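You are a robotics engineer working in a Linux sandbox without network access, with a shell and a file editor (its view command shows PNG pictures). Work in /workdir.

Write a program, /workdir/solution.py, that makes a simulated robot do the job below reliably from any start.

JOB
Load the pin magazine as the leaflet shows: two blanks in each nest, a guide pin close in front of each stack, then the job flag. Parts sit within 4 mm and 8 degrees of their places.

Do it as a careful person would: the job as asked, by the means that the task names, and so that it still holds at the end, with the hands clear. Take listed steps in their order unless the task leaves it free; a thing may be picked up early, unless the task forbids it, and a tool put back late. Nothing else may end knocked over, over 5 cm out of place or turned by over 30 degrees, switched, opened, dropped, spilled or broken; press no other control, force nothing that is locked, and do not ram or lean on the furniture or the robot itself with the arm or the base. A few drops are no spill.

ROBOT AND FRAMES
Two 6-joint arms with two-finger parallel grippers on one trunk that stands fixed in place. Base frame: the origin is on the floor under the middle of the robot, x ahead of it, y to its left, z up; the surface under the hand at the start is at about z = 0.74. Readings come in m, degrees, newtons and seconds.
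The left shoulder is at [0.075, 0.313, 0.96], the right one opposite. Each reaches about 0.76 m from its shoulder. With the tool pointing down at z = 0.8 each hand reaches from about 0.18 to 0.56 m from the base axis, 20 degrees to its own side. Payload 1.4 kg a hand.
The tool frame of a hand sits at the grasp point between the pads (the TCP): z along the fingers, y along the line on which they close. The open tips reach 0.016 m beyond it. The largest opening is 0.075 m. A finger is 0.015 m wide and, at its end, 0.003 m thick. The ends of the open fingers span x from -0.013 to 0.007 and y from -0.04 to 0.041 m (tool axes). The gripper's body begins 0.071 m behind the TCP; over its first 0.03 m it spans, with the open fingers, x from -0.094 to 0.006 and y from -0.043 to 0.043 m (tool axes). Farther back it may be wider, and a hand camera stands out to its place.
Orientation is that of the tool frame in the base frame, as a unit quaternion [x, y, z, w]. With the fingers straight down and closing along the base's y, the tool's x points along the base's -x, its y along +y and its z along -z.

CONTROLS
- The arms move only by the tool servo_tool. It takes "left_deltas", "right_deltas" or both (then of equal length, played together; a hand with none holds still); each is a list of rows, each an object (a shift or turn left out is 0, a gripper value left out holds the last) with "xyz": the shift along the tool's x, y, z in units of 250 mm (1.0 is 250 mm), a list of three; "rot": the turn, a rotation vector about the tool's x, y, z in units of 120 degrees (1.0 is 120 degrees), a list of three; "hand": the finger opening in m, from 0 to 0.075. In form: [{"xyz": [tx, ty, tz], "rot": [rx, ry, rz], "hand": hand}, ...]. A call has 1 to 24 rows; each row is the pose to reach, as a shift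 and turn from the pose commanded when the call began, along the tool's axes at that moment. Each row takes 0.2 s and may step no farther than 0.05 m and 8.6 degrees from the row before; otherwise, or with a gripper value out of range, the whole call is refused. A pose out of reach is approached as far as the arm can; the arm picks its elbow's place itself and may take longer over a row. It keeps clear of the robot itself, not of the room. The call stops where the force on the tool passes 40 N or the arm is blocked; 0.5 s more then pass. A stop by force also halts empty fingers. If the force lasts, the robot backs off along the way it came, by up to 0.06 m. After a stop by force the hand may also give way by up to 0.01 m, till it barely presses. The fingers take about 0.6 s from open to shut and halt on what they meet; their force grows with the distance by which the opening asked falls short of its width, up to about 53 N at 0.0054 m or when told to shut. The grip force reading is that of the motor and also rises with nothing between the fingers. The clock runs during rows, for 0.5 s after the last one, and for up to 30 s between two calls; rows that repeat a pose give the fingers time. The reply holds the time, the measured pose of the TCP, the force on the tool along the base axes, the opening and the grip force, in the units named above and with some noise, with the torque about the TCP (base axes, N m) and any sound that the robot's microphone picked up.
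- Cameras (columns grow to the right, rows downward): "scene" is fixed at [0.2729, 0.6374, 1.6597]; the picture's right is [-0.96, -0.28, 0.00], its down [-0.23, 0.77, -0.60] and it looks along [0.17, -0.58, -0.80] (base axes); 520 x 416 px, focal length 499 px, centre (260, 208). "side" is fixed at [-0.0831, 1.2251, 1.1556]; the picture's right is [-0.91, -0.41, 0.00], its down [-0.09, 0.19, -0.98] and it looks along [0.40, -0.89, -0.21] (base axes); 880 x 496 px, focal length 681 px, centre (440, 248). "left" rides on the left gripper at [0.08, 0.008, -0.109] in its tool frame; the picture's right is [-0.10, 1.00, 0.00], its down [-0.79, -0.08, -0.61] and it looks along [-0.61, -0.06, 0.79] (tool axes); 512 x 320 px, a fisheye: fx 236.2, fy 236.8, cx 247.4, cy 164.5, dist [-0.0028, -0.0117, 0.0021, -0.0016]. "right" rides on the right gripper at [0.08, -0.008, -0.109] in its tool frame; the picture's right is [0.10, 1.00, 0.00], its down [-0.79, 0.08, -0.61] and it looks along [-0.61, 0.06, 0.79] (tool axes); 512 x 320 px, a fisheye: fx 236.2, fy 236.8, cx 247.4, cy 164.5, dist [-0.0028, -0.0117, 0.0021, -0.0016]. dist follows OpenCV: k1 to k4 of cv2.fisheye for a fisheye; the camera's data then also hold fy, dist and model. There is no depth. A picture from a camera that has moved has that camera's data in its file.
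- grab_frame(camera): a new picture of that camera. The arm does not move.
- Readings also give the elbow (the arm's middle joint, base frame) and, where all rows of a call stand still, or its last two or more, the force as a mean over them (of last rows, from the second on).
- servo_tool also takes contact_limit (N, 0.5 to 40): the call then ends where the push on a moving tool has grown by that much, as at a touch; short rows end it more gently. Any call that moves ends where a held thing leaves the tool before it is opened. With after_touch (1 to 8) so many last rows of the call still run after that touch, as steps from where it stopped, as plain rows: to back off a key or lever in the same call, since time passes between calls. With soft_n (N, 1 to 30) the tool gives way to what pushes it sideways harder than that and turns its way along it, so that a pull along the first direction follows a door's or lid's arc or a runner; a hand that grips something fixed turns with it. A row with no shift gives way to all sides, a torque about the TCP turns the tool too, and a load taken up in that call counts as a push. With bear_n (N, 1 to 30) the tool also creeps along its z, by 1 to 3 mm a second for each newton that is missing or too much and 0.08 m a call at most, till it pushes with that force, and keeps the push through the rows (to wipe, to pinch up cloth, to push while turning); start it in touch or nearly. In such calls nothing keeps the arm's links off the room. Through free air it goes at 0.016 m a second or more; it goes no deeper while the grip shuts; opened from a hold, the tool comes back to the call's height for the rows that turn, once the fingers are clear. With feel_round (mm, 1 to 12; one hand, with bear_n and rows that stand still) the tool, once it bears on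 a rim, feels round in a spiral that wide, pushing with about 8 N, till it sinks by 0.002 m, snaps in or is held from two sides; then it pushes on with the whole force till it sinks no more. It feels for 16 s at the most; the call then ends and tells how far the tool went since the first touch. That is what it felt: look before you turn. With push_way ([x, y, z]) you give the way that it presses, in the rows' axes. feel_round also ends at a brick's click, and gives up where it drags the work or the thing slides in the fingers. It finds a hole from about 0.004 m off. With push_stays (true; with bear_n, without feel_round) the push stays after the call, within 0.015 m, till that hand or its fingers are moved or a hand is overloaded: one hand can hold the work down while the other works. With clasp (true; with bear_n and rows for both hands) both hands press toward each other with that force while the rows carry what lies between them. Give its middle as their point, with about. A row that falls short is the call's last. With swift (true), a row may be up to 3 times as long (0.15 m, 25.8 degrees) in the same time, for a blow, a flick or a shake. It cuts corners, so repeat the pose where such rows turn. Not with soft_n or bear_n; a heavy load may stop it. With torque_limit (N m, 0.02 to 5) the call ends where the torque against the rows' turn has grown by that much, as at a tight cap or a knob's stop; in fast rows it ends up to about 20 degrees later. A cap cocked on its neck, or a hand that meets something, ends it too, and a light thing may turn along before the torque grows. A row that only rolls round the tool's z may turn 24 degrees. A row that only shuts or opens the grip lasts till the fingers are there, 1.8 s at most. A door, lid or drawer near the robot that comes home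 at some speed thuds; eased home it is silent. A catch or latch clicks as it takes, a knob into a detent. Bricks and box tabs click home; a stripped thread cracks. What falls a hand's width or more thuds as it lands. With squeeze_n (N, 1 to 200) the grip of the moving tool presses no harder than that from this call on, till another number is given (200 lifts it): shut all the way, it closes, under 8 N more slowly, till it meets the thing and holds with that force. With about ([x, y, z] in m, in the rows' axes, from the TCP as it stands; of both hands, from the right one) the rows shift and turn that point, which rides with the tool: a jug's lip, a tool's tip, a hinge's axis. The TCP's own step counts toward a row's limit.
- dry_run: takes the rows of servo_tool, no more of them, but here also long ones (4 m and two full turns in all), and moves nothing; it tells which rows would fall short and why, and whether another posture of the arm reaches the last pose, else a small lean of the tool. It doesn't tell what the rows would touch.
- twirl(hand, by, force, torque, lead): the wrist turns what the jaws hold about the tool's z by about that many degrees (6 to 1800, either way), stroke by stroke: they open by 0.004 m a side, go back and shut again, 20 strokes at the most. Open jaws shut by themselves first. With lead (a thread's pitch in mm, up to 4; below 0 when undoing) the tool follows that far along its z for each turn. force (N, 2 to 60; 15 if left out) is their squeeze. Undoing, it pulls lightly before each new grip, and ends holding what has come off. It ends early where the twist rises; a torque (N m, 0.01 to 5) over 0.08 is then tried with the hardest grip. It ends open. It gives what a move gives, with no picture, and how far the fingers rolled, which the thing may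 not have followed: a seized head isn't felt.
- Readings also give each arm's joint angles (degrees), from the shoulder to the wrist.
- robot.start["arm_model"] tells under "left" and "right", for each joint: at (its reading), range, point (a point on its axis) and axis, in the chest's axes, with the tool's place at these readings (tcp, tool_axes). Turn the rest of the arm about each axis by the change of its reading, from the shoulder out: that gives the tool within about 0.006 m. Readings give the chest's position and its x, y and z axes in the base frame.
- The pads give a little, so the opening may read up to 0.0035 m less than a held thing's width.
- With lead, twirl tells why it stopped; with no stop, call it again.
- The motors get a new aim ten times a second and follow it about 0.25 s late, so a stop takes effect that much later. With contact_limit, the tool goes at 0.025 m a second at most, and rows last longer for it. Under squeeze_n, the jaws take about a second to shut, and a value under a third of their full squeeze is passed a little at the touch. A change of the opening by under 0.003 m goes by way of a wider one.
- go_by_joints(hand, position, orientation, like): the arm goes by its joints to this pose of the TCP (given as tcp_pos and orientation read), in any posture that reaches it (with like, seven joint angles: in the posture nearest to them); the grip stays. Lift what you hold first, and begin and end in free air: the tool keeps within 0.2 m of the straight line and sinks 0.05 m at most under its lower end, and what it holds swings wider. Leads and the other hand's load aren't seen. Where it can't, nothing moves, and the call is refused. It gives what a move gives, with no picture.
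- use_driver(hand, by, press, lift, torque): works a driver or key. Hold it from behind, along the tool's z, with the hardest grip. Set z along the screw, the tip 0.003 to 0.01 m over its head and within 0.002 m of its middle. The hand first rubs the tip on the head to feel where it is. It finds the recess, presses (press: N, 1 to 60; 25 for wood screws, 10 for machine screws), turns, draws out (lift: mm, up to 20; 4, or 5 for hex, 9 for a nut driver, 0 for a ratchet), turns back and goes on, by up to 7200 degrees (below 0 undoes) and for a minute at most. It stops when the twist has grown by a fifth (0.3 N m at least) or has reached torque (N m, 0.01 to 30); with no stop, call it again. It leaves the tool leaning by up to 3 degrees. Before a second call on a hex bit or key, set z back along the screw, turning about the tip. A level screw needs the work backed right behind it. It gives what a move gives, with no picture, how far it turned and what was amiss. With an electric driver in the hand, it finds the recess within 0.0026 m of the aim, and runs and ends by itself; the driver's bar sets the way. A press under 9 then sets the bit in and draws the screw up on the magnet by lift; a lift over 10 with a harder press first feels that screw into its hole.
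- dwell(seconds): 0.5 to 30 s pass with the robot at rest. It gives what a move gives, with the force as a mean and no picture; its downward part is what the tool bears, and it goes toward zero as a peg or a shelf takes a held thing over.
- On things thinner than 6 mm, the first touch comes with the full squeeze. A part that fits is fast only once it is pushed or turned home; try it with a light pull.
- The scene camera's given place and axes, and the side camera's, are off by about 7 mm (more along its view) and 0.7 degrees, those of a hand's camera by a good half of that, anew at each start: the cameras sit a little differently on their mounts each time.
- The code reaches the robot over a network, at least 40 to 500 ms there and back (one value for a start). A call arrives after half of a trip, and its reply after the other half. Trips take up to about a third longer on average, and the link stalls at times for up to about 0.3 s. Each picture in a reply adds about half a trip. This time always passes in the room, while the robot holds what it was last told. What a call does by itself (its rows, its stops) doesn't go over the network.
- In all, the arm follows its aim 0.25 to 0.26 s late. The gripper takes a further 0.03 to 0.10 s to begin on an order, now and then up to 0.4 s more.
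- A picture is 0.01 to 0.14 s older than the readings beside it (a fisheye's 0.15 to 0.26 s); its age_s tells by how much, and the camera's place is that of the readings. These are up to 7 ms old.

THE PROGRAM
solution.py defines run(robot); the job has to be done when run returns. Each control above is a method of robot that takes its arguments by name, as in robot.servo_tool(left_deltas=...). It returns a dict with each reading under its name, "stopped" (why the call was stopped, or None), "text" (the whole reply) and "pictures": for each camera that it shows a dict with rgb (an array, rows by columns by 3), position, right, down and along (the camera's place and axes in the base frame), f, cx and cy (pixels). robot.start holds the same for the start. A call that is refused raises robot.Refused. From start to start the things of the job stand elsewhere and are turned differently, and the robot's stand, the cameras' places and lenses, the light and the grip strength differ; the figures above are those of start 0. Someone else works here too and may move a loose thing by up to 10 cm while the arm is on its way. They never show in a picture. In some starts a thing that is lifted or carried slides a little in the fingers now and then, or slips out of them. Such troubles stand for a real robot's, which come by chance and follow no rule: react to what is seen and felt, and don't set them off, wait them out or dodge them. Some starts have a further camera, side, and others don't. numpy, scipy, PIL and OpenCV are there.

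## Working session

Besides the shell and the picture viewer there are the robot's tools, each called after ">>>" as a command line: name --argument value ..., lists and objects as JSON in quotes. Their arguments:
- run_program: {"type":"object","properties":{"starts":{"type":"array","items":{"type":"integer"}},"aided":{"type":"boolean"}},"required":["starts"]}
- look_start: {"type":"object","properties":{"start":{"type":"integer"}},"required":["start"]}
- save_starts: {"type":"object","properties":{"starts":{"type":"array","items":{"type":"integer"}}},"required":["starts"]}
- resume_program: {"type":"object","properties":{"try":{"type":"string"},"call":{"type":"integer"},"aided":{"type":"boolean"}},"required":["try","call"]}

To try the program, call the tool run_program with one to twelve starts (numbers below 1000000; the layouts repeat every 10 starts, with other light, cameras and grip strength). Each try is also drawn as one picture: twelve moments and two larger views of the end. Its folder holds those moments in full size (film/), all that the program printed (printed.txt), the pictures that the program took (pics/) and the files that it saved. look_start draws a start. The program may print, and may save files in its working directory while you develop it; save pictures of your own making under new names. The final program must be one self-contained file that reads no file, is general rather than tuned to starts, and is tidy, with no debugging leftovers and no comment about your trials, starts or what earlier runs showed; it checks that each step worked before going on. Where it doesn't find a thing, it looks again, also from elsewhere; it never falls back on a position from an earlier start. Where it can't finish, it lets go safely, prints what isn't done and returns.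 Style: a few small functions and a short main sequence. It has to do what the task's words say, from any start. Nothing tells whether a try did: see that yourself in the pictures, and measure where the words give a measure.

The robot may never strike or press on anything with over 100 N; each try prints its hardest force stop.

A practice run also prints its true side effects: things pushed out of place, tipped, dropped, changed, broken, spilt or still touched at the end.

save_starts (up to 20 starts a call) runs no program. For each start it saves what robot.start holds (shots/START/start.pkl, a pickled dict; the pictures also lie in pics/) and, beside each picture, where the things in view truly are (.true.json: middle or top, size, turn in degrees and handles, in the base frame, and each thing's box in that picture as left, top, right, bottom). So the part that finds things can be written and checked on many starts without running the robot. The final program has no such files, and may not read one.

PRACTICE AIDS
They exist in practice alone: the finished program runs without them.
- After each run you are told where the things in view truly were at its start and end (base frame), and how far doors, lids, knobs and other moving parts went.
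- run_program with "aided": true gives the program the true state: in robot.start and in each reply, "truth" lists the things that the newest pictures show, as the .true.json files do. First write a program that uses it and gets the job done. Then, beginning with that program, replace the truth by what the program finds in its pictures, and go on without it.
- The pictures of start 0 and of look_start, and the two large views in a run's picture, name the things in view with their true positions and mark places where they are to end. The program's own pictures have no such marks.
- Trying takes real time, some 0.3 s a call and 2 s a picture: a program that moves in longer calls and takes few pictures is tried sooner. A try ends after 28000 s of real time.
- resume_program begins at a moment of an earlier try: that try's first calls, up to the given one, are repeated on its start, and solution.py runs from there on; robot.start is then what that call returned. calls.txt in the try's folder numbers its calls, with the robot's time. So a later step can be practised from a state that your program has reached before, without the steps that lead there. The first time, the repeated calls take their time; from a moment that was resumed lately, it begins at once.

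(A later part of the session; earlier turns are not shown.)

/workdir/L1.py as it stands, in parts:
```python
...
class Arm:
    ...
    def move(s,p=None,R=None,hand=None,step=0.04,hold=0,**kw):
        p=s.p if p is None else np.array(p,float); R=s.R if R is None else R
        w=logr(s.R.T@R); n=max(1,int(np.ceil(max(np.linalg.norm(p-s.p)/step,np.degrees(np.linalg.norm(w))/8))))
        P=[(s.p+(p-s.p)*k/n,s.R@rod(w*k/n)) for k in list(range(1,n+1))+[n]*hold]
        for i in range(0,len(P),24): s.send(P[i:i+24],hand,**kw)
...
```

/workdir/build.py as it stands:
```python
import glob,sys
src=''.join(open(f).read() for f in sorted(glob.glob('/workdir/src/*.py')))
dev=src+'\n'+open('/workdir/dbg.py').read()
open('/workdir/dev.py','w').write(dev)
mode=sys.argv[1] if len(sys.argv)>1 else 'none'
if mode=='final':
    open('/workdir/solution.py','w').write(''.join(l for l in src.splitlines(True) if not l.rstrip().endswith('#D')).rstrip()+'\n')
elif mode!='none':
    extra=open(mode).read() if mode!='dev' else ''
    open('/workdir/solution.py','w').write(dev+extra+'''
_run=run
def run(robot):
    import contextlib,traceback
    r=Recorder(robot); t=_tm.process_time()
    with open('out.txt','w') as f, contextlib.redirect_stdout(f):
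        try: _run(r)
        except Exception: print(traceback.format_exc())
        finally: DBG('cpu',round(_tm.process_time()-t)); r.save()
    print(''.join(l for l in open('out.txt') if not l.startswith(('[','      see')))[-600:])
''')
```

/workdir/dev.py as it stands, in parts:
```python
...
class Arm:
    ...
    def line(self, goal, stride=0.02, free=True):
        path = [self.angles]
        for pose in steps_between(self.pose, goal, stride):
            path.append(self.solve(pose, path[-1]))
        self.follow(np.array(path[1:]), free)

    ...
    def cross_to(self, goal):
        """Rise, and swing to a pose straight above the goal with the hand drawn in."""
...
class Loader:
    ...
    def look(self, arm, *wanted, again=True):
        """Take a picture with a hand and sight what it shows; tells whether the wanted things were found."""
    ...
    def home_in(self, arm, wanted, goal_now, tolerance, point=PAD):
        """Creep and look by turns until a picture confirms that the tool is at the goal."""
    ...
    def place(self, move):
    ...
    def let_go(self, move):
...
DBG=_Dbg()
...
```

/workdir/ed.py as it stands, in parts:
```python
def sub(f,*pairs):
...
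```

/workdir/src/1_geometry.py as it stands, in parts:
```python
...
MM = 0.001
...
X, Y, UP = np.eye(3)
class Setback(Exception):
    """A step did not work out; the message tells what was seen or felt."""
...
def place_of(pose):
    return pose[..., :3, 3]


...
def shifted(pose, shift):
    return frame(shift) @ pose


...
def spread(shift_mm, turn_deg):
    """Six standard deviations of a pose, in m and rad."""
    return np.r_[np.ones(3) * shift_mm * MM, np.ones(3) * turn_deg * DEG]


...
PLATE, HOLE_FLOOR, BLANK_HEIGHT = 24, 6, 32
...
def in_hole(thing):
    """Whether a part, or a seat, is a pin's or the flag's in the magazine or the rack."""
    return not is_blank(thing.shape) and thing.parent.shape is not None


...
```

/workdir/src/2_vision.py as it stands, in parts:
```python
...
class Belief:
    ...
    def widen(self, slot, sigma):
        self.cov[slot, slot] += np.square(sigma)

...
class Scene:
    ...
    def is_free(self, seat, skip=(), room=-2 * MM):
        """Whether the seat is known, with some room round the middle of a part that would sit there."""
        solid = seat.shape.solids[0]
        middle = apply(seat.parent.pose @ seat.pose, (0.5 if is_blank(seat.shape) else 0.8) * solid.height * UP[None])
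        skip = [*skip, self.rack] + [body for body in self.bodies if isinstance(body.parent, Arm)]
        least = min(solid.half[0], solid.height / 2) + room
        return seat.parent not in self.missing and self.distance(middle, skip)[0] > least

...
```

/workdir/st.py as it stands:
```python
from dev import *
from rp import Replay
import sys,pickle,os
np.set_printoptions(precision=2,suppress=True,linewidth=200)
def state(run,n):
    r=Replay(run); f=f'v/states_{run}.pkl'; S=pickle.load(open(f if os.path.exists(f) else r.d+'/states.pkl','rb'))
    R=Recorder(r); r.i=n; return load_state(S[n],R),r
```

```bash
cd /workdir && cat src/5_job.py
```

```text
# ---------------------------------------------------------------- the job

TRIES = 9
# Views of the magazine: how far along it, from what distance, at what pitch and swing of the hand.
BEARINGS = ((0, 0.34, 15, 0), (0, 0.3, 40, 0), (0.08, 0.26, 25, 35), (-0.08, 0.26, 25, -35))
# Views of the table: the bearing from the left arm's base, the distance from it and the pitch of the hand.
SWEEP = ((-25, 0.5, 15), (10, 0.5, 15), (-5, 0.64, 30), (-50, 0.42, 5), (40, 0.42, 5), (-5, 0.36, 0))


class Loader:
    def __init__(self, robot):
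        self.scene = Scene(robot)
        self.arms = [Arm(self.scene, side) for side in ("left", "right")]
        self.troubles = (Setback, robot.Refused)
        self.tries = Counter()

    @property
    def held(self):
        return [arm.held for arm in self.arms if arm.held]

    def attempt(self, step, *arguments):
        try:
            step(*arguments)
        except self.troubles as trouble:
            DBG("SETBACK", step.__name__, trouble)  #D
            print(f"Setback: {trouble}.")
            return False
        return True

    def make_way(self, arm=None):
        for other in self.arms:
            if other is not arm:
                other.park()

    def look(self, arm, *wanted, again=True):
        """Take a picture with a hand and sight what it shows; tells whether the wanted things were found."""
        scene, view = self.scene, arm.view()
        near = sorted(scene.bodies, key=lambda body: norm(place_of(body.pose) - place_of(arm.pose)))
        wanted = [body for body in wanted if body.shape]
        loose = [body for body in near if body in wanted or body.parent is scene.table]
        found = {body: scene.track(view, body, body in loose, 0.5 if body in wanted else 0.8)
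                 for body in dict.fromkeys([scene.magazine, scene.rack, *wanted, *near[:7]]) if body in near}
        lost = [body for body in loose if body.misses >= 2 and body not in self.held]
        if any(body.parent is scene.rack for body in lost) and not found[scene.rack]:
            lost = [scene.rack]
        for body in lost:
            DBG("LOST", body.shape.name)  #D
            body.lose()
        gone = [body.shape.name for body in wanted if body not in scene.bodies]
        scene.survey(view)
        if gone:
            raise Setback(f"the {gone[0]} is not where it was")
        DBG("look", arm.side, DBG.true(scene, wanted[0]) if wanted else "", "F", arm.force)  #D
        if again and any(found[body] is False for body in wanted):
            scene.belief.widen(arm.slack, 3 * SLACK)
            return self.look(arm, *wanted, again=False)
        return all(found[body] for body in wanted)

    def look_at(self, arm, point, distance, pitch, swing=0, wanted=()):
        self.make_way(arm)
        arm.face(point, distance, pitch * DEG, swing * DEG)
        self.look(arm, *wanted)

    def visit(self, body, swing=0):
        """Look with the nearer hand at where a body is, or last was."""
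        point = level(place_of(body.pose)) + (TABLE + 0.03) * UP
        arm = min(self.arms, key=lambda arm: norm(point - arm.linkage.base))
        pitch = np.interp(norm(level(point) - arm.linkage.base), (0.35, 0.7), (0, 35))
        self.attempt(self.look_at, arm, point, 0.28, pitch, swing, [body] * (body in self.scene.bodies))

    def look_from_afar(self):
        scene = self.scene
        self.make_way()
        for name in scene.cameras:
            view = scene.fixed_view(name)
            for body in scene.bodies:
                scene.sight(view, body, 0.75)
            scene.survey(view)
        DBG("survey", len(scene.missing))  #D

    def search(self, wanted):
        """Look for wanted things that are missing: where they last were, all over the table, and from afar."""
        for swing, body in product((0, 35, -35), wanted):
            if not body.parent and body.pose[2, 3] > 0:
                self.visit(body, swing)
        for views, arm in product((SWEEP[:2], SWEEP[2:]), self.arms):
            for angle, distance, pitch in views:
                if not all(body.parent for body in wanted):
                    base = arm.linkage.base
                    point = base + distance * heading(np.sign(base[1]) * angle * DEG) + TABLE * UP
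                    self.attempt(self.look_at, arm, point, 0.32, pitch)
        if not all(body.parent for body in wanted):
            self.look_from_afar()

    def get_bearings(self):
        """Find the things, and learn the errors of each arm from several views of the magazine."""
        magazine = self.scene.magazine
        self.look_from_afar()
        for arm, (along, distance, pitch, swing) in product(self.arms, BEARINGS):
            self.search([magazine])
            if not magazine.parent:
                raise Setback("the magazine is nowhere to be seen")
            self.attempt(self.look_at, arm, place_of(magazine.pose @ frame((along, 0, 0.03))), distance, pitch, swing)
            if not swing:
                arm.sight_fingers(arm.view())
        self.search(self.scene.things)

    def home_in(self, arm, wanted, goal_now, tolerance, point=PAD):
        """Creep and look by turns until a picture confirms that the tool is at the goal."""
        for _ in range(4):
            arm.settle(goal_now(), tolerance, point)
            seen = self.look(arm, *wanted)
            off = norm(apply(goal_now() - arm.pose, point[None])[0, :2])
            if seen and off < 1.6 * tolerance:
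                return
        if off > 3 * tolerance:
            raise Setback(f"the {arm.side} hand stays {off / MM:.0f} mm off its goal")

    def check_room(self, move, tool, gap):
        points, skip = jaw_points(move.part.shape, move.grip, gap), stack_of(self.scene, move.part)
        if self.scene.clearance(tool, points, skip) < -2 * MM:
            raise Setback("something is in the hand's way")

    def grasp(self, move):
        arm, part, grip = move.arm, move.part, move.grip
        part.put(part.parent, move.start, 0.6 * looseness(part, move.start))
        width, gap = width_of(part.shape, grip), RELEASE_GAP if move.slides else PICK_GAP
        top = apply(part.pose, shape_points(part.shape))[:, 2].max()
        over = (top - apply(part.pose @ grip, TIP_CORNERS)[:, 2].min() + 14 * MM) * UP
        arm.cross_to(part.pose @ grip)
        arm.grip(width + gap)
        self.look(arm, part)
        arm.line(shifted(part.pose @ grip, over))
        if not self.look(arm, part):
            part.lose()
            raise Setback(f"the {part.shape.name} does not show clearly")
        self.check_room(move, part.pose @ grip, gap)
        arm.settle(shifted(part.pose @ grip, over), gap / 7)
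        arm.line(part.pose @ grip, 0.01)
        self.home_in(arm, [part], lambda: part.pose @ grip, 1.2 * MM)
        arm.grip(0)
        DBG("closed", arm.opening, arm.force)  #D
        if not 0.8 * width - 2 * MM < arm.opening < width + 2 * MM:
            shut = arm.opening
            arm.grip(width + gap)
            raise Setback(f"the fingers shut to {shut / MM:.0f} mm on a {part.shape.name}")
        play = twist_of(inv(arm.pose) @ part.pose @ grip) * [1, 0, 1, 0, 1, 0]
        part.put(arm, frame(play[:3], play[3:]) @ inv(grip), spread((1.2, 0.5, 1.2), (0.4, 0.8, 0.4)))
        arm.load = part.shape.weight

    def place(self, move):
        arm, part, seat = move.arm, move.part, move.seat

        def tool(front, lift, aside=0):
            return seat.parent.pose @ shifted(move.end, np.array([aside, -front, lift]) * MM) @ inv(part.local)

        wanted, hole = [part, seat.parent], in_hole(seat)
        stand_off, front, hover = (8, 0.3, PLATE + 5 - move.end[2, 3] / MM) if hole else (20, 1.5, 3)
        if move.slides:
            arm.line(tool(front, hover), 0.005, free=False)
        else:
            arm.line(shifted(arm.pose, 35 * MM * UP), 0.007)
            arm.cross_to(tool(stand_off, hover))
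            self.look(arm, *wanted)
            if not self.scene.is_free(seat):
                raise Setback("something is in the part's way")
            arm.line(tool(stand_off, hover + 8), 0.015)
            self.look(arm, *wanted)
            arm.line(tool(stand_off / 4, hover + 2), 0.008)
        self.home_in(arm, wanted, lambda: tool(front, hover), (0.8 if hole else 1) * MM, place_of(part.local))
        if hole:
            self.insert(move, tool)
        else:
            arm.line(tool(-2, 1), 0.002, free=False)
            arm.load = 0
            arm.line(tool(-2, -1), 0.002, free=False)

    def insert(self, move, tool):
        """Lower a pin or the flag into its hole, stirring it if it catches on the rim."""
        arm, part = move.arm, move.part
        arm.line(tool(0.3, 0), 0.003, free=False)
        for radius in (1, 2, 3, None):
            self.look(arm, part, move.seat.parent)
            short = (inv(move.seat.parent.pose) @ part.pose - move.end)[2, 3]
            DBG("short", round(short * 1e3, 1))  #D
            if short < 5 * MM:
                return
            if radius:
                ring = radius * heading(np.arange(0, 361, 45) * DEG)
                arm.follow(arm.solve(np.array([tool(y, 0, x) for x, y, _ in ring] + [tool(0, 0)]), arm.angles), False)
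        raise Setback(f"the {part.shape.name} does not go into its hole")

    def let_go(self, move):
        arm, part, seat = move.arm, move.part, move.seat
        stands = is_blank(part.shape) and not is_lying(seat.pose)
        rest = shifted(seat.pose, stands * level(place_of(inv(seat.parent.pose) @ part.pose - seat.pose)))
        width = width_of(part.shape, inv(part.local))
        part.put(seat.parent, rest, 0.6 * looseness(seat, rest) + in_hole(seat) * spread(2.5 * UP, 0))
        arm.grip(width + RELEASE_GAP)
        arm.load = 0
        arm.line(shifted(arm.pose, 0.04 * UP - 4 * MM * seat.parent.pose[:3, 1]), 0.008)
        self.look(arm, part)

    def carry(self, move):
        DBG("MOVE", move.seat.name, move.arm.side, round(move.cost, 1), "slide" * move.slides, "pitch", round(np.degrees(np.arccos(-move.grip[2, 2]))), "spin", round(wrapped(bearing(move.end[:3, 1]) - np.pi) / DEG), "tip", apply(move.grip, TIP[None])[0] * 1e3, "off", place_of(move.end - move.seat.pose) * 1e3)  #D
        self.make_way(move.arm)
        if not move.arm.held:
            self.grasp(move)
        self.place(move)
        self.let_go(move)

    def parts_for(self, seat):
        """The parts to choose from: what is held, what is nearly in place, what is astray, or the spare ones."""
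        scene = self.scene
        if self.held or scene.occupant(seat)[0]:
            return self.held or [scene.occupant(seat)[0]]
        seated = [scene.occupant(other)[0] for other in scene.seats]
        spare = [body for body in scene.bodies if body.shape is seat.shape and body not in seated]
        astray = [body for body in spare if is_lying(body.pose)
                  or body.parent is not scene.rack and body.pose[2, 3] > TABLE + 3 * MM]
        if not spare or not scene.magazine.parent:
            raise Setback(f"no {seat.shape.name} is in sight" if scene.magazine.parent else "the magazine is gone")
        return astray[:1] or spare

    def moves_for(self, parts, seat):
        scene = self.scene
        there = scene.occupant(seat)[0] if seat else None
        if parts == [there] and is_blank(seat.shape):
            return [slides(scene, self.arms, there, seat)]
        fits = seat and parts[0].shape is seat.shape and there in (None, parts[0])
        return carries(scene, self.arms, parts, seat if fits else None)

    def work_on(self, seat):
        """Make one move toward filling a seat; without a seat, put aside what is held."""
        DBG.states[DBG.n] = dump_state(self)  #D
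        variety = 0.5 * max(self.tries[seat.name] - 3, 0) if seat else 2
        parts = self.parts_for(seat)
        move = cheapest(self.moves_for(parts, seat), self.scene.belief.random, variety)
        if not move:
            for part in [] if self.held else parts:
                self.visit(part)
            raise Setback(f"no grip brings a {parts[0].shape.name} to its place")
        self.carry(move)

    def recover(self):
        """After a setback, feel what is still held and look for what is missing."""
        for part in self.held:
            arm = part.parent
            if not self.attempt(arm.grip, 0) and arm.opening < EMPTY:
                part.lose()
        self.search(self.scene.things)

    def open_seats(self, current=None):
        """The seats whose part is not in place; the current one is judged more strictly at first."""
        return [seat for seat in self.scene.seats if self.scene.occupant(seat)[1]
                > (min(0.4 + 0.1 * self.tries[seat.name], 0.9) if seat is current else 0.9)]

    def inspect(self):
        """Look over the loaded magazine with both hands; a part that neither finds counts as missing."""
        scene = self.scene
        parts = [body for body in scene.bodies if body.shape.tip_heights]
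        for body in parts:
            body.misses = 0
        for arm in self.arms:
            self.make_way(arm)
            arm.face(place_of(scene.magazine.pose) + 0.05 * UP, 0.28, 25 * DEG)
            view = arm.view()
            for body in scene.bodies:
                scene.track(view, body, False)
            DBG("inspect", [body.misses for body in parts])  #D
        for body in parts:
            DBG("final", body.shape.name, DBG.true(scene, body))  #D
            if body.misses == len(self.arms):
                body.lose()

    def load(self):
        seat = None
        while seats := self.open_seats(seat):
            seat = seats[0]
            self.tries[seat.name] += 1
            if self.tries[seat.name] > TRIES:
                return
            if not self.attempt(self.work_on, seat):
                self.attempt(self.recover)
            if not self.open_seats(seat):
                self.attempt(self.inspect)

    def finish(self):
        """Put down what is held, clear the hands away and report."""
        for _ in range(2):
            if self.held and not self.attempt(self.work_on, None):
                self.attempt(self.recover)
        for part, spot in zip(self.held, free_spots(self.scene, self.arms, 1)):
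            self.attempt(part.parent.lay_down, spot)
        self.attempt(self.make_way)
        left = [seat.name for seat in self.open_seats()]
        print(f"Not done: {', '.join(left)}." if left else "The magazine is loaded.")


def run(robot):
    loader = Loader(robot)
    if loader.attempt(loader.get_bearings):
        loader.load()
    loader.finish()
```

```bash
cd /workdir && cat dbg.py; echo ------; cat x2.py; echo ------; cat ed.py; echo -----; cat lg.sh; echo ----; cat pas.py; ls runs
```

```text
# ---- development harness (never part of the final file)
import pickle as _pk, time as _tm
class _Dbg:
    def __init__(s): s.views=[]; s.quiet=False; s.truth=[]; s.n=0; s.keep=False; s.line=[]; s.cands=[]; s.moves=[]; s.marks={}; s.seen=[]
    def match(s,view,body,pixels,normals,gaps,strength,misses,share,surprise,least):
        name=body.shape.name if getattr(body,'shape',None) else 'fingers'
        ok=share>=least and surprise<=7
        s.line.append(f"{name[:2]}{'' if ok else '!'}{share:.2f}/{surprise:.1f}/{len(gaps)}")
        s.marks.setdefault(s.n,[]).append((np.float32(pixels+normals*(gaps-misses)[:,None]),(strength>.25)&(abs(misses)<1),ok))
        s.seen.append((s.n,name,inv(view.camera.pose)@body.pose@body.belief.error(body.belief.jitter),share,ok,len(gaps)))
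        if s.keep:
            if not hasattr(view,'marks'): view.marks=[]; view.n=s.n; s.views.append(view)
            view.marks.append((pixels+normals*(gaps-misses)[:,None],(strength>.25)&(abs(misses)<1),ok))
    def cand(s,*a): s.cands.append(a)
    def __call__(s,*a):
        if not s.quiet:
            with np.printoptions(precision=1,suppress=True,linewidth=200):
                if s.line: print('      see',' '.join(s.line))
                print(f'[{s.n}]',*a)
        s.line=[]
    def true(s,scene,body):
        "estimate minus truth of a body's middle, in the magazine's axes (mm), and true tilt"
        T=[t for t in s.truth if t['name']==body.shape.name]; m=getattr(s,'mag',None)
        if not T or not m: return ''
        h=max(x.foot[2]+x.height for x in body.shape.solids)/2
        rel=inv(scene.magazine.pose)@body.pose; e=apply(rel,np.array([[0,0,h]]))[0]
        B=inv(frame([*m['centre'][:2],TABLE],m['yaw']*DEG*UP)); P=apply(B,np.array([t['centre'] for t in T])); i=norm(P-e,axis=1).argmin()
        return f"est {(e*1e3).round(1)} tilt {np.degrees(np.arccos(min(1,rel[2,2]))):.1f} yaw {np.degrees(bearing(rel[:3,0])):.0f} | est-true {((e-P[i])*1e3).round(1)} true tilt {T[i]['tilt']} yaw {T[i]['yaw']-m['yaw']}"
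    def draw(s,view,k=2):
        im=cv2.resize(np.uint8(255*np.clip(view.image/255,0,1)**.8),None,fx=k,fy=k,interpolation=cv2.INTER_CUBIC)
        for px,good,ok in view.marks:
            for u,g in zip(px,good):
                u=np.clip((u+.5)*k-.5,-9,9999).round().astype(int); cv2.rectangle(im,tuple(u),tuple(u+(k>1.4)),((0,255,0) if ok else (0,200,255)) if g else (255,0,0),-1)
        if view.opening is not None: im=im[::-1,::-1].copy()
        cv2.putText(im,str(view.n),(5,25),0,.8,(255,0,0),2); return im
DBG=_Dbg()
class Recorder:
    def __init__(s,r): s.r=r; s.start=r.start; s.Refused=r.Refused; s.log=[]; s.note(r.start)
    def note(s,a):
        if a.get('truth'):
            DBG.truth=a['truth']
            for t in a['truth']:
                if 'maga' in t['name']: DBG.mag=t
    def __getattr__(s,n):
        def f(**k):
            a=getattr(s.r,n)(**k); s.log.append((n,k,a)); DBG.n+=1; s.note(a)
            odd={x:y for x,y in a.items() if y and not x.startswith(('left_','right_','chest','left joints','right joints')) and x not in('text','time','truth','pictures','taken','stops so far')}
            if odd: DBG('REPLY',odd)
            return a
        return f
    def save(s):
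        _pk.dump((s.start,s.log),open('rec.pkl','wb')); _pk.dump((DBG.moves,DBG.marks),open('dbg.pkl','wb')); _pk.dump(DBG.seen,open('seen.pkl','wb')); _pk.dump(DBG.states,open('states.pkl','wb'))
def _named(robot): return dict({k:v for k,v in globals().items() if isinstance(v,Shape) or isinstance(v,type) and v.__module__==Shape.__module__},robot=robot,refused=robot.Refused)
def dump_state(L):
    import io
    ids={id(v):k for k,v in _named(L.scene.robot).items()}; f=io.BytesIO()
    class P(_pk.Pickler):
        def persistent_id(s,o): return ids.get(id(o))
    P(f).dump((L,DBG.truth,getattr(DBG,'mag',None),DBG.n)); return f.getvalue()
def load_state(data,robot):
    import io
    named=_named(robot)
    class U(_pk.Unpickler):
        def persistent_load(s,k): return named[k]
    L,DBG.truth,DBG.mag,DBG.n=U(io.BytesIO(data)).load(); return L
DBG.states={}
------
def _insert(self, move, tool):
    arm, part = move.arm, move.part
    hover=PLATE + 5 - move.end[2, 3] / MM
    def short():
        self.look(arm, part, move.seat.parent)
        return (inv(move.seat.parent.pose) @ part.pose - move.end)[2, 3]/MM
    for k,radius in enumerate((0,1,2,0,1,2,0,1,2,0)):
        if k:
            arm.line(tool(3*np.cos(k),hover+3,3*np.sin(k)),.005,free=False) if 0 else arm.line(tool(0,hover+3),.005,free=False)
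            arm.line(tool(2,hover+2),.005)
            self.home_in(arm,[part,move.seat.parent],lambda: tool(.3,hover),.8*MM,place_of(part.local))
        if radius:
            H=np.linspace(hover-5,0,22); ring=radius*heading(np.arange(22)*60*DEG)
            arm.follow(arm.solve(np.array([tool(.3,hover-2.5)]+[tool(y+.3,h,x) for (x,y,_),h in zip(ring,H)]+[tool(0,0)]),arm.angles),False)
        else: arm.line(tool(0.3, 0), 0.003, free=False)
        s=short(); rel=inv(move.seat.parent.pose@move.seat.pose)@part.pose
        DBG('TRIAL',part.shape.name[:3],radius,round(s,1),'foot',place_of(rel)/MM,'lean',rel[:2,2]/DEG,'F',arm.force)
Loader.insert=_insert
def run(robot):
    L=Loader(robot); L.get_bearings()
    for seat in L.scene.seats[8:]:
        L.attempt(L.work_on,seat) or L.attempt(L.recover)
    L.finish()
------
def sub(f,*pairs):
    import glob
    p=glob.glob(f'/workdir/src/{f}_*.py')[0] if isinstance(f,int) else f
    s=open(p).read()
    for a,b in zip(pairs[::2],pairs[1::2]):
        if isinstance(a,tuple):
            assert s.count(a[0])==1,(a[0],s.count(a[0])); i=s.index(a[0]); j=s.index(a[1],i+1) if a[1] else len(s); s=s[:i]+b+s[j:]
        else:
            assert s.count(a)==1,(a,s.count(a)); s=s.replace(a,b)
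    open(p,'w').write(s)
-----
#!/bin/bash
# lg.sh run from to [see]
d=$(ls -d /workdir/runs/*$1 | tail -1)
awk -v a=$2 -v b=$3 -v s=${4:-0} '/^      see/{p=$0;next} /^\[/{n=substr($1,2)+0} n>=a&&n<=b{if(s&&p)print p; print} {p=""}' $d/out.txt | sed 's/look //; s/ yaw [-0-9.]*//g; s/est-true/e/; s/true tilt/tt/; s/  */ /g; s/\[ /[/g; s/ \]/]/g' | cut -c1-${5:-200}
----
"passive replay of the carries of a run with the present vision: pas.py run [kind] [verbose]"
from st import *
import re,io,contextlib
def carry(run,n,end,mv):
    L,r=state(run,n); sc=L.scene; out=[]
    seat=next((s for s in sc.seats if s.name==mv),None)
    if not seat or L.held: return out
    f=f'v/mv_{run}_{n}.pkl'
    if not os.path.exists(f):
        m=cheapest(L.moves_for(L.parts_for(seat),seat),sc.belief.random,0); pickle.dump((L.arms.index(m.arm),sc.things.index(m.part),m.grip,m.start),open(f,'wb'))
    a,p,grip,start=pickle.load(open(f,'rb')); arm,part=L.arms[a],sc.things[p]
    part.put(part.parent,start,.6*looseness(part,start)); phase=0
    for i in range(n,end):
        name,k,rep=r.log[i]
        if name=='grab_frame':
            if k['camera']!=arm.side: break
            r.i=DBG.n=i; f=io.StringIO()
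            try:
                with contextlib.redirect_stdout(f): L.look(arm,part,*[seat.parent]*(phase==1),again=False)
            except Setback as e: print(i+1,e); break
            t=f.getvalue(); m=re.search(r'est-true \[(.*?)\]',t)
            if m: out.append((i+1,phase,np.array(m[1].split(),float),t,(inv(sc.magazine.pose)@arm.pose)[:3,1]))
        else:
            for x in L.arms:
                if f'{x.side}_deltas' in k or k.get('hand')==x.side: x.read(rep)
            if rep['stopped']: break
            h=k.get(f'{arm.side}_deltas',[{}])[0].get('hand')
            if h==0 and phase==0:
                play = twist_of(inv(arm.pose) @ part.pose @ grip) * [1, 0, 1, 0, 1, 0]; phase=1
                part.put(arm, frame(play[:3], play[3:]) @ inv(grip), spread((1.2, 0.5, 1.2), (0.4, 0.8, 0.4)))
            elif h and phase==1: break
    return out
if __name__=='__main__':
  for run in sys.argv[1].split(','):
    M=re.findall(r'\[(\d+)\] MOVE (.*?) (?:left|right)',open(glob.glob(f'runs/*{run}')[0]+'/out.txt').read()) if (glob:=__import__('glob')) else 0
    for (n,mv),(e,_) in zip(M,M[1:]+[(len(Replay(run).log),0)]):
        if len(sys.argv)>2 and sys.argv[2] not in mv: continue
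        o=[x for x in carry(run,int(n),min(int(e),int(n)+60),mv) if x[1]==1]
        if not o: continue
        E=np.array([[x[2]@np.cross(x[4],UP),x[2]@x[4],x[2][2]] for x in o]); sh=[float(re.search(r'(?:gu|jo|la|sm)!?([0-9.]+)',x[3])[1]) for x in o]
        print(run[-2:],n,mv[4:9],'fwd/side/z first',E[0].round(1),'3rd',E[min(2,len(E)-1)].round(1),'last',E[-1].round(1),'share',np.round([np.mean(sh),min(sh)],2))
        if len(sys.argv)>3: print(''.join(x[3] for x in o[:4]))
002_start1
003_start0
004_start0
005_start0
005_start11
005_start13
005_start6
008_start6
009_start6
010_start6
011_start14
011_start3
011_start6
011_start7
012_start20
012_start21
012_start22
012_start23
012_start24
012_start25
012_start26
012_start27
012_start28
012_start29
012_start32
012_start34
013_start27
014_start23
014_start32
```

```bash
cd /workdir && export OMP_NUM_THREADS=1 OPENBLAS_NUM_THREADS=1 && python - <<'E'
from ed import sub
sub(2,"(change[:-1] > 0.06)","(change[:-1] > 0.075)")
E
python build.py none; grep -h TRIAL runs/014_start32/out.txt runs/014_start23/out.txt | awk '$4==0' | cut -c1-140; (timeout 500 python pas.py 014_start32 > v/p1.txt 2>&1 &) ; timeout 500 python pas.py 014_start23; sleep 5; cat v/p1.txt
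```

```text
[50] TRIAL gui 0 1.8 foot [ 0.1 -0.5  7.8] lean [-0.2 -0.3] F [0.4 0.  0.1]
[83] TRIAL gui 0 1.0 foot [ 0.1 -0.7  7. ] lean [0.1 0.1] F [ 1.3 -1.6  0.8]
[115] TRIAL gui 0 10.0 foot [-1.   0.9 16. ] lean [ 0.2 -0.5] F [0.5 0.4 2.3]
[147] TRIAL gui 0 9.1 foot [-0.6  0.5 15.1] lean [ 0.1 -0.3] F [0.1 0.  3.6]
[170] TRIAL gui 0 9.4 foot [-0.6  0.5 15.4] lean [ 0.1 -0.2] F [-0.5  1.1  6. ]
[202] TRIAL gui 0 -2.6 foot [-0.4 -0.8  3.4] lean [-0.1  0. ] F [0.8 0.3 0.6]
[224] TRIAL gui 0 0.3 foot [-0.  -0.3  6.3] lean [-0.  -0.2] F [-0.2  0.7  1.2]
[248] TRIAL gui 0 -0.9 foot [-0.2 -0.5  5.1] lean [-0.2 -0. ] F [ 0.6 -0.2  0.9]
[305] TRIAL gui 0 13.1 foot [-1.8  3.1 19.1] lean [ 0.9 -0.8] F [ 0.8 -0.3  5.5]
[352] TRIAL gui 0 13.0 foot [-2.2  3.2 19. ] lean [ 0.3 -1. ] F [ 1.7 -1.4  6.1]
[391] TRIAL gui 0 13.0 foot [-1.  1. 19.] lean [ 0.3 -0.7] F [ 0.3 -0.8  4.7]
[432] TRIAL gui 0 12.9 foot [-1.5  1.8 18.9] lean [ 0.1 -0.8] F [-0.4  0.9  2.9]
[456] TRIAL gui 0 0.9 foot [-0.4  0.5  6.9] lean [ 0.1 -0.4] F [-0.1  0.4  0.4]
[484] TRIAL gui 0 1.7 foot [-0.3  0.8  7.7] lean [ 0.1 -0.3] F [-0.3  1.   0.6]
[510] TRIAL gui 0 1.9 foot [-0.4  1.1  7.9] lean [-0.  -0.5] F [-0.7 -0.4 -0.1]
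[537] TRIAL gui 0 1.5 foot [-0.5  1.3  7.5] lean [ 0.  -0.2] F [ 0.1 -0.5  0.9]
[561] TRIAL job 0 17.4 foot [-1.8  2.5 17.4] lean [ 0.3 -0.9] F [-3.2  4.   6.5]
[584] TRIAL job 0 0.9 foot [-0.  -0.1  0.9] lean [-0.1 -0. ] F [-0.2 -0.8  0.9]
[606] TRIAL job 0 0.8 foot [-0.1 -0.2  0.8] lean [ 0.1 -0.1] F [0.9 0.4 1.1]
[626] TRIAL job 0 2.5 foot [-0.1 -0.2  2.5] lean [-0.2 -0. ] F [ 0.9 -0.7  0.5]
[52] TRIAL gui 0 1.2 foot [ 1.  -0.8  7.2] lean [ 0.1 -0.2] F [-0.2  1.3  1.5]
[83] TRIAL gui 0 0.1 foot [ 1.2 -0.6  6.1] lean [0. 0.] F [ 0.5 -0.5  0.5]
[104] TRIAL gui 0 0.4 foot [ 1.7 -0.6  6.4] lean [-0.2  0. ] F [-0.5 -0.2  0.6]
[127] TRIAL gui 0 1.3 foot [ 1.5 -1.   7.3] lean [-0.1 -0.2] F [ 0.4 -0.6  0.4]
[165] TRIAL gui 0 2.4 foot [ 2.  -1.   8.4] lean [-0.3 -0.2] F [ 4.1 -1.9  0.1]
[200] TRIAL gui 0 -3.5 foot [ 1.8 -1.   2.5] lean [-0.4  0.1] F [ 8.  -2.2 -0.9]
[229] TRIAL gui 0 -3.2 foot [ 1.5 -0.9  2.8] lean [-0.2  0.1] F [ 4.5 -0.5 -0.5]
[251] TRIAL gui 0 -0.3 foot [ 1.3 -0.8  5.7] lean [-0.2  0.1] F [ 4.7 -1.8  0.2]
[278] TRIAL gui 0 0.7 foot [ 0.9 -0.4  6.7] lean [-0.  -0.2] F [-0.6 -0.8  1.3]
[309] TRIAL gui 0 2.0 foot [ 1.  -0.8  8. ] lean [-0.1 -0.1] F [ 0.4 -0.4  0.2]
[342] TRIAL gui 0 0.8 foot [ 1.  -0.6  6.8] lean [-0.  -0.2] F [ 0.7 -1.   1.4]
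[366] TRIAL gui 0 6.3 foot [ 1.7 -0.9 12.3] lean [-0.2  0.1] F [-1.4 -0.3  4.3]
[399] TRIAL gui 0 1.0 foot [ 1.  -0.4  7. ] lean [-0.3 -0.1] F [ 0.1 -0.5 -0.4]
[429] TRIAL gui 0 4.3 foot [ 1.1 -0.7 10.3] lean [-0.2  0.1] F [ 0.4 -0.2  1.4]
[451] TRIAL gui 0 7.0 foot [ 2.1 -1.  13. ] lean [-0.3  0.1] F [0.4 0.2 4.4]
[474] TRIAL gui 0 6.8 foot [ 1.3 -1.2 12.8] lean [-0.2  0.1] F [-0.2  0.4  2.7]
[501] TRIAL job 0 -0.6 foot [-0.4 -0.3 -0.6] lean [-0.   0.1] F [ 1.5 -1.2  2.1]
[541] TRIAL job 0 2.0 foot [-0.3 -0.4  2. ] lean [ 0. -0.] F [-3.7  2.2  0.4]
[569] TRIAL job 0 0.0 foot [-0.3 -0.3  0. ] lean [0.1 0.1] F [-0.1  0.9 -0.9]
[607] TRIAL job 0 -0.7 foot [-0.1 -0.3 -0.7] lean [-0.2 -0.1] F [-3.   1.3  1. ]
23 26 guide fwd/side/z first [ 1.9 -1.1 -2. ] 3rd [ 1.1 -0.2 -1. ] last [ 1.2 -0.9 -1.3] share [0.88 0.81]
23 130 guide fwd/side/z first [ 1.4 -0.6 -3. ] 3rd [ 1.7 -0.6 -1.1] last [ 1.6 -0.2  1.9] share [0.8  0.73]
23 254 guide fwd/side/z first [ 0.3 -0.4 -1.3] 3rd [ 0.8 -0.5 -0.8] last [ 1.  -0.7 -1.4] share [0.87 0.83]
23 369 guide fwd/side/z first [ 0.2 -0.3 -1.2] 3rd [ 0.3 -0.8 -0.4] last [-0.1 -0.7  2.2] share [0.75 0.7 ]
23 477 job f fwd/side/z first [-1.8  0.5 -1.5] 3rd [-0.6  0.1 -0.7] last [ 0.2  0.  -1.1] share [0.93 0.91]
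32 29 guide fwd/side/z first [-0.5 -0.3 -0.7] 3rd [ 0.7 -0.1 -0.4] last [ 1.3 -0.  -0.6] share [0.85 0.78]
32 150 guide fwd/side/z first [-1.3  0.6 -0.5] 3rd [-1.8  0.2 -1. ] last [-1.1  0.3 -0.7] share [0.85 0.79]
32 251 guide fwd/side/z first [-0.2  0.  -0.4] 3rd [-0.3 -0.7  2.4] last [0.7 0.1 2.7] share [0.68 0.45]
32 436 guide fwd/side/z first [-0.8  0.2 -1.2] 3rd [-0.7  0.4 -0.4] last [ 0.1 -0.4 -1. ] share [0.84 0.75]
32 540 job f fwd/side/z first [-0.4 -0.6 -0.7] 3rd [-0.7  0.4 -0.5] last [-0.1  0.1 -0. ] share [0.93 0.85]
```

```bash
cd /workdir && export OMP_NUM_THREADS=1 OPENBLAS_NUM_THREADS=1 && cp -r src src_v3 && python - <<'E'
from ed import sub
sub(5,("    def place(self, move):","    def let_go("),'''    def bring(self, move, stand_off, hover):
        """Carry the part through the air till it hovers just in front of its seat."""
        arm, wanted = move.arm, [move.part, move.seat.parent]
        arm.line(shifted(arm.pose, 35 * MM * UP), 0.007)
        arm.cross_to(tool_for(move, stand_off, hover))
        self.look(arm, *wanted)
        if not self.scene.is_free(move.seat):
            raise Setback("something is in the part's way")
        arm.line(tool_for(move, stand_off, hover + 8), 0.015)
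        self.look(arm, *wanted)
        arm.line(tool_for(move, stand_off / 4, hover + 2), 0.008)

    def line_up(self, move, tolerance, *offsets):
        self.home_in(move.arm, [move.part, move.seat.parent], lambda: tool_for(move, *offsets), tolerance,
                     place_of(move.part.local))

    def set_down(self, move):
        """Lower the part with a small push backward, so that a blank lies against its fixed pins."""
        if move.slides:
            move.arm.line(tool_for(move, 1.5, 3), 0.005, free=False)
        else:
            self.bring(move, 20, 3)
        self.line_up(move, MM, 1.5, 3)
        move.arm.line(tool_for(move, -2, 1), 0.002, free=False)
        move.arm.load = 0
        move.arm.line(tool_for(move, -2, -1), 0.002, free=False)

    def insert(self, move):
        """Lower a pin or the flag into its hole; if it catches on the rim, lift it and aim a little aside."""
        arm, part, plate = move.arm, move.part, move.seat.parent
        hover = PLATE + 5 - move.end[2, 3] / MM
        self.bring(move, 8, hover)
        for ahead in PECKS:
            self.line_up(move, 0.8 * MM, 0.3, hover, ahead)
            arm.line(tool_for(move, 0.3, 0, ahead / 2), 0.003, free=False)
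            self.look(arm, part, plate)
            DBG("depth", ahead, place_of(inv(plate.pose @ move.seat.pose) @ part.pose) / MM + [0, 0, HOLE_FLOOR - PLATE])  #D
            if (inv(plate.pose) @ part.pose)[2, 3] < (PLATE - 10) * MM:
                return
            arm.line(tool_for(move, 0.3, hover + 2), 0.005, free=False)
            self.scene.belief.widen(part.slot, spread(0, (0, 2, 0)))
            self.look(arm, part, plate)
        raise Setback(f"the {part.shape.name} does not go into its hole")

''',
"        self.place(move)\n",'''        if in_hole(move.seat):
            self.insert(move)
        else:
            self.set_down(move)
''',
"\n\n\nclass Loader:",'''
# Aims for a hole, in mm ahead of the hand: under load the foot of a pin skates away from it.
PECKS = (-0.8, -2.3, 0.7, -3.8, 2.2)


def tool_for(move, front, lift, ahead=0):
    """The tool's pose that holds the part some mm in front of its end, above it and ahead of the hand."""
    tool = move.end @ inv(move.part.local)
    shift = np.array([0, -front, lift]) + ahead * np.cross(tool[:3, 1], UP)
    return move.seat.parent.pose @ shifted(tool, shift * MM)


class Loader:''')
E
python build.py dev; cat tp2.py | head -40; cat ts.py; timeout 400 python ts.py 'range(10)' scene 2>&1 | tail -12 | cut -c1-150
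```

```text
from tp import *
def desc(m):
    e=m.end@m.grip; tc=apply(m.grip,TIP_CORNERS); off=norm((m.end-m.seat.pose)[:2,3])
    return f"{m.arm.side[0]}{m.cost:.1f} p{np.degrees(np.arccos(-m.grip[2,2])):.0f}h{tc[:,2].min()*1e3:.0f}s{wrapped(bearing(e[:3,1])-np.pi)/DEG:.0f}"+(f" off{off*1e3:.0f}" if off>1e-4 else '')+('' if m.seat.name.startswith('the') else f' {m.seat.name}{m.seat.pose[:2,3].round(2)}')+(' FLIP' if m.part.shape is FLAG and m.end[0,0]<0 else '')+(f' SLIDE{tc[:,0].max()*1e3:.0f}' if m.slides else '')+' LY'*is_lying(m.seat.pose).item()
def loader(s):
    L=Loader.__new__(Loader); L.scene,L.arms=world(s); L.tries=Counter(); return L
def fill(L,seat,o):
    for k in range(4):
        m=cheapest(L.moves_for(L.parts_for(seat),seat),L.scene.belief.random,0)
        if not m:
            o.append('FAIL'); return False
        o.append(desc(m)); off=level(place_of(m.end-m.seat.pose))*(is_blank(seat.shape) and not is_lying(m.seat.pose))
        m.part.put(m.seat.parent,shifted(m.seat.pose,off),spread(1,1))
        if L.scene.occupant(seat)[1]<.5: return True
if __name__=='__main__':
  for s in eval(sys.argv[1]):
    L=loader(s); o=[]; t0=time.time()
    for seat in L.scene.seats:
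        if not fill(L,seat,o): break
    print(s,round(time.time()-t0),' | '.join(o),flush=True)
from dev import *
import pickle,json,sys,time
class R:
    def grab_frame(s,camera): return s.start
cam=sys.argv[2] if len(sys.argv)>2 else 'scene'
DBG.keep=True; type(DBG).__call__=lambda *a:0; ims=[]
for s in eval(sys.argv[1]):
    r=R(); r.start=pickle.load(open(f'shots/{s}/start.pkl','rb')); sc=Scene(r); t0=time.time(); DBG.n=s; DBG.line=[]; DBG.cands=[]
    if cam not in sc.cameras: continue
    th=json.load(open(f'shots/{s}/pics/000_{cam}.true.json'))['things']
    v=sc.fixed_view(cam); sc.survey(v); o=[]
    for b in sc.bodies:
        if b.shape is PIN or b.shape is FLAG: continue
        t=min(th,key=lambda t:norm(t['centre'][:2]-b.pose[:2,3])+.03*(b.shape.name not in t['name'])); e=norm(t['centre'][:2]-b.pose[:2,3])
        dy=0 if 'blank' in t['name'] else wrapped(bearing(b.pose[:3,0])-t['yaw']*DEG)/DEG
        if b.shape.name not in t['name'] or e>.045 or abs(dy)>4: o.append(f"{b.shape.name[:3]}->{t['name']} {e*1e3:.0f} {dy:.0f}")
    if o or sc.missing or len(sys.argv)>3:
        print(s,len(th),[b.shape.name[:2] for b in sc.missing],o,' '.join(x.split('/')[0] for x in DBG.line if x[:2] in('ma','ra') and '!' not in x))
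        v.marks=[]
        for t in th:
            b={'pin magazine':sc.magazine,'pin rack':sc.rack}.get(t['name'])
            if b and not b.parent: b.put(sc.table,frame([*t['centre'][:2],TABLE],t['yaw']*DEG*UP),spread((2,2,0),(0,0,1)))
        for b in sc.bodies: sc.sight(v,b,.1)
        c=v.pixels(sc.magazine.pose[None,:3,3])[0]; c=np.clip(c-110,0,np.array(v.image.shape[1::-1])-220).astype(int)*3
        ims.append(cv2.putText(DBG.draw(v,3)[c[1]:c[1]+660,c[0]:c[0]+660].copy(),str(s),(5,25),0,.8,(255,0,0),2))
    DBG.views=[]
if ims: cv2.imwrite('v/a.png',np.hstack(ims[:3])[:,:,::-1])
0 15 ['sm'] [] ma0.87 ra1.00
1 15 ['sm'] [] ma0.95 ra0.94
2 15 ['ma'] [] ra0.97
3 15 ['sm', 'sm'] [] ma0.91 ra0.92
```

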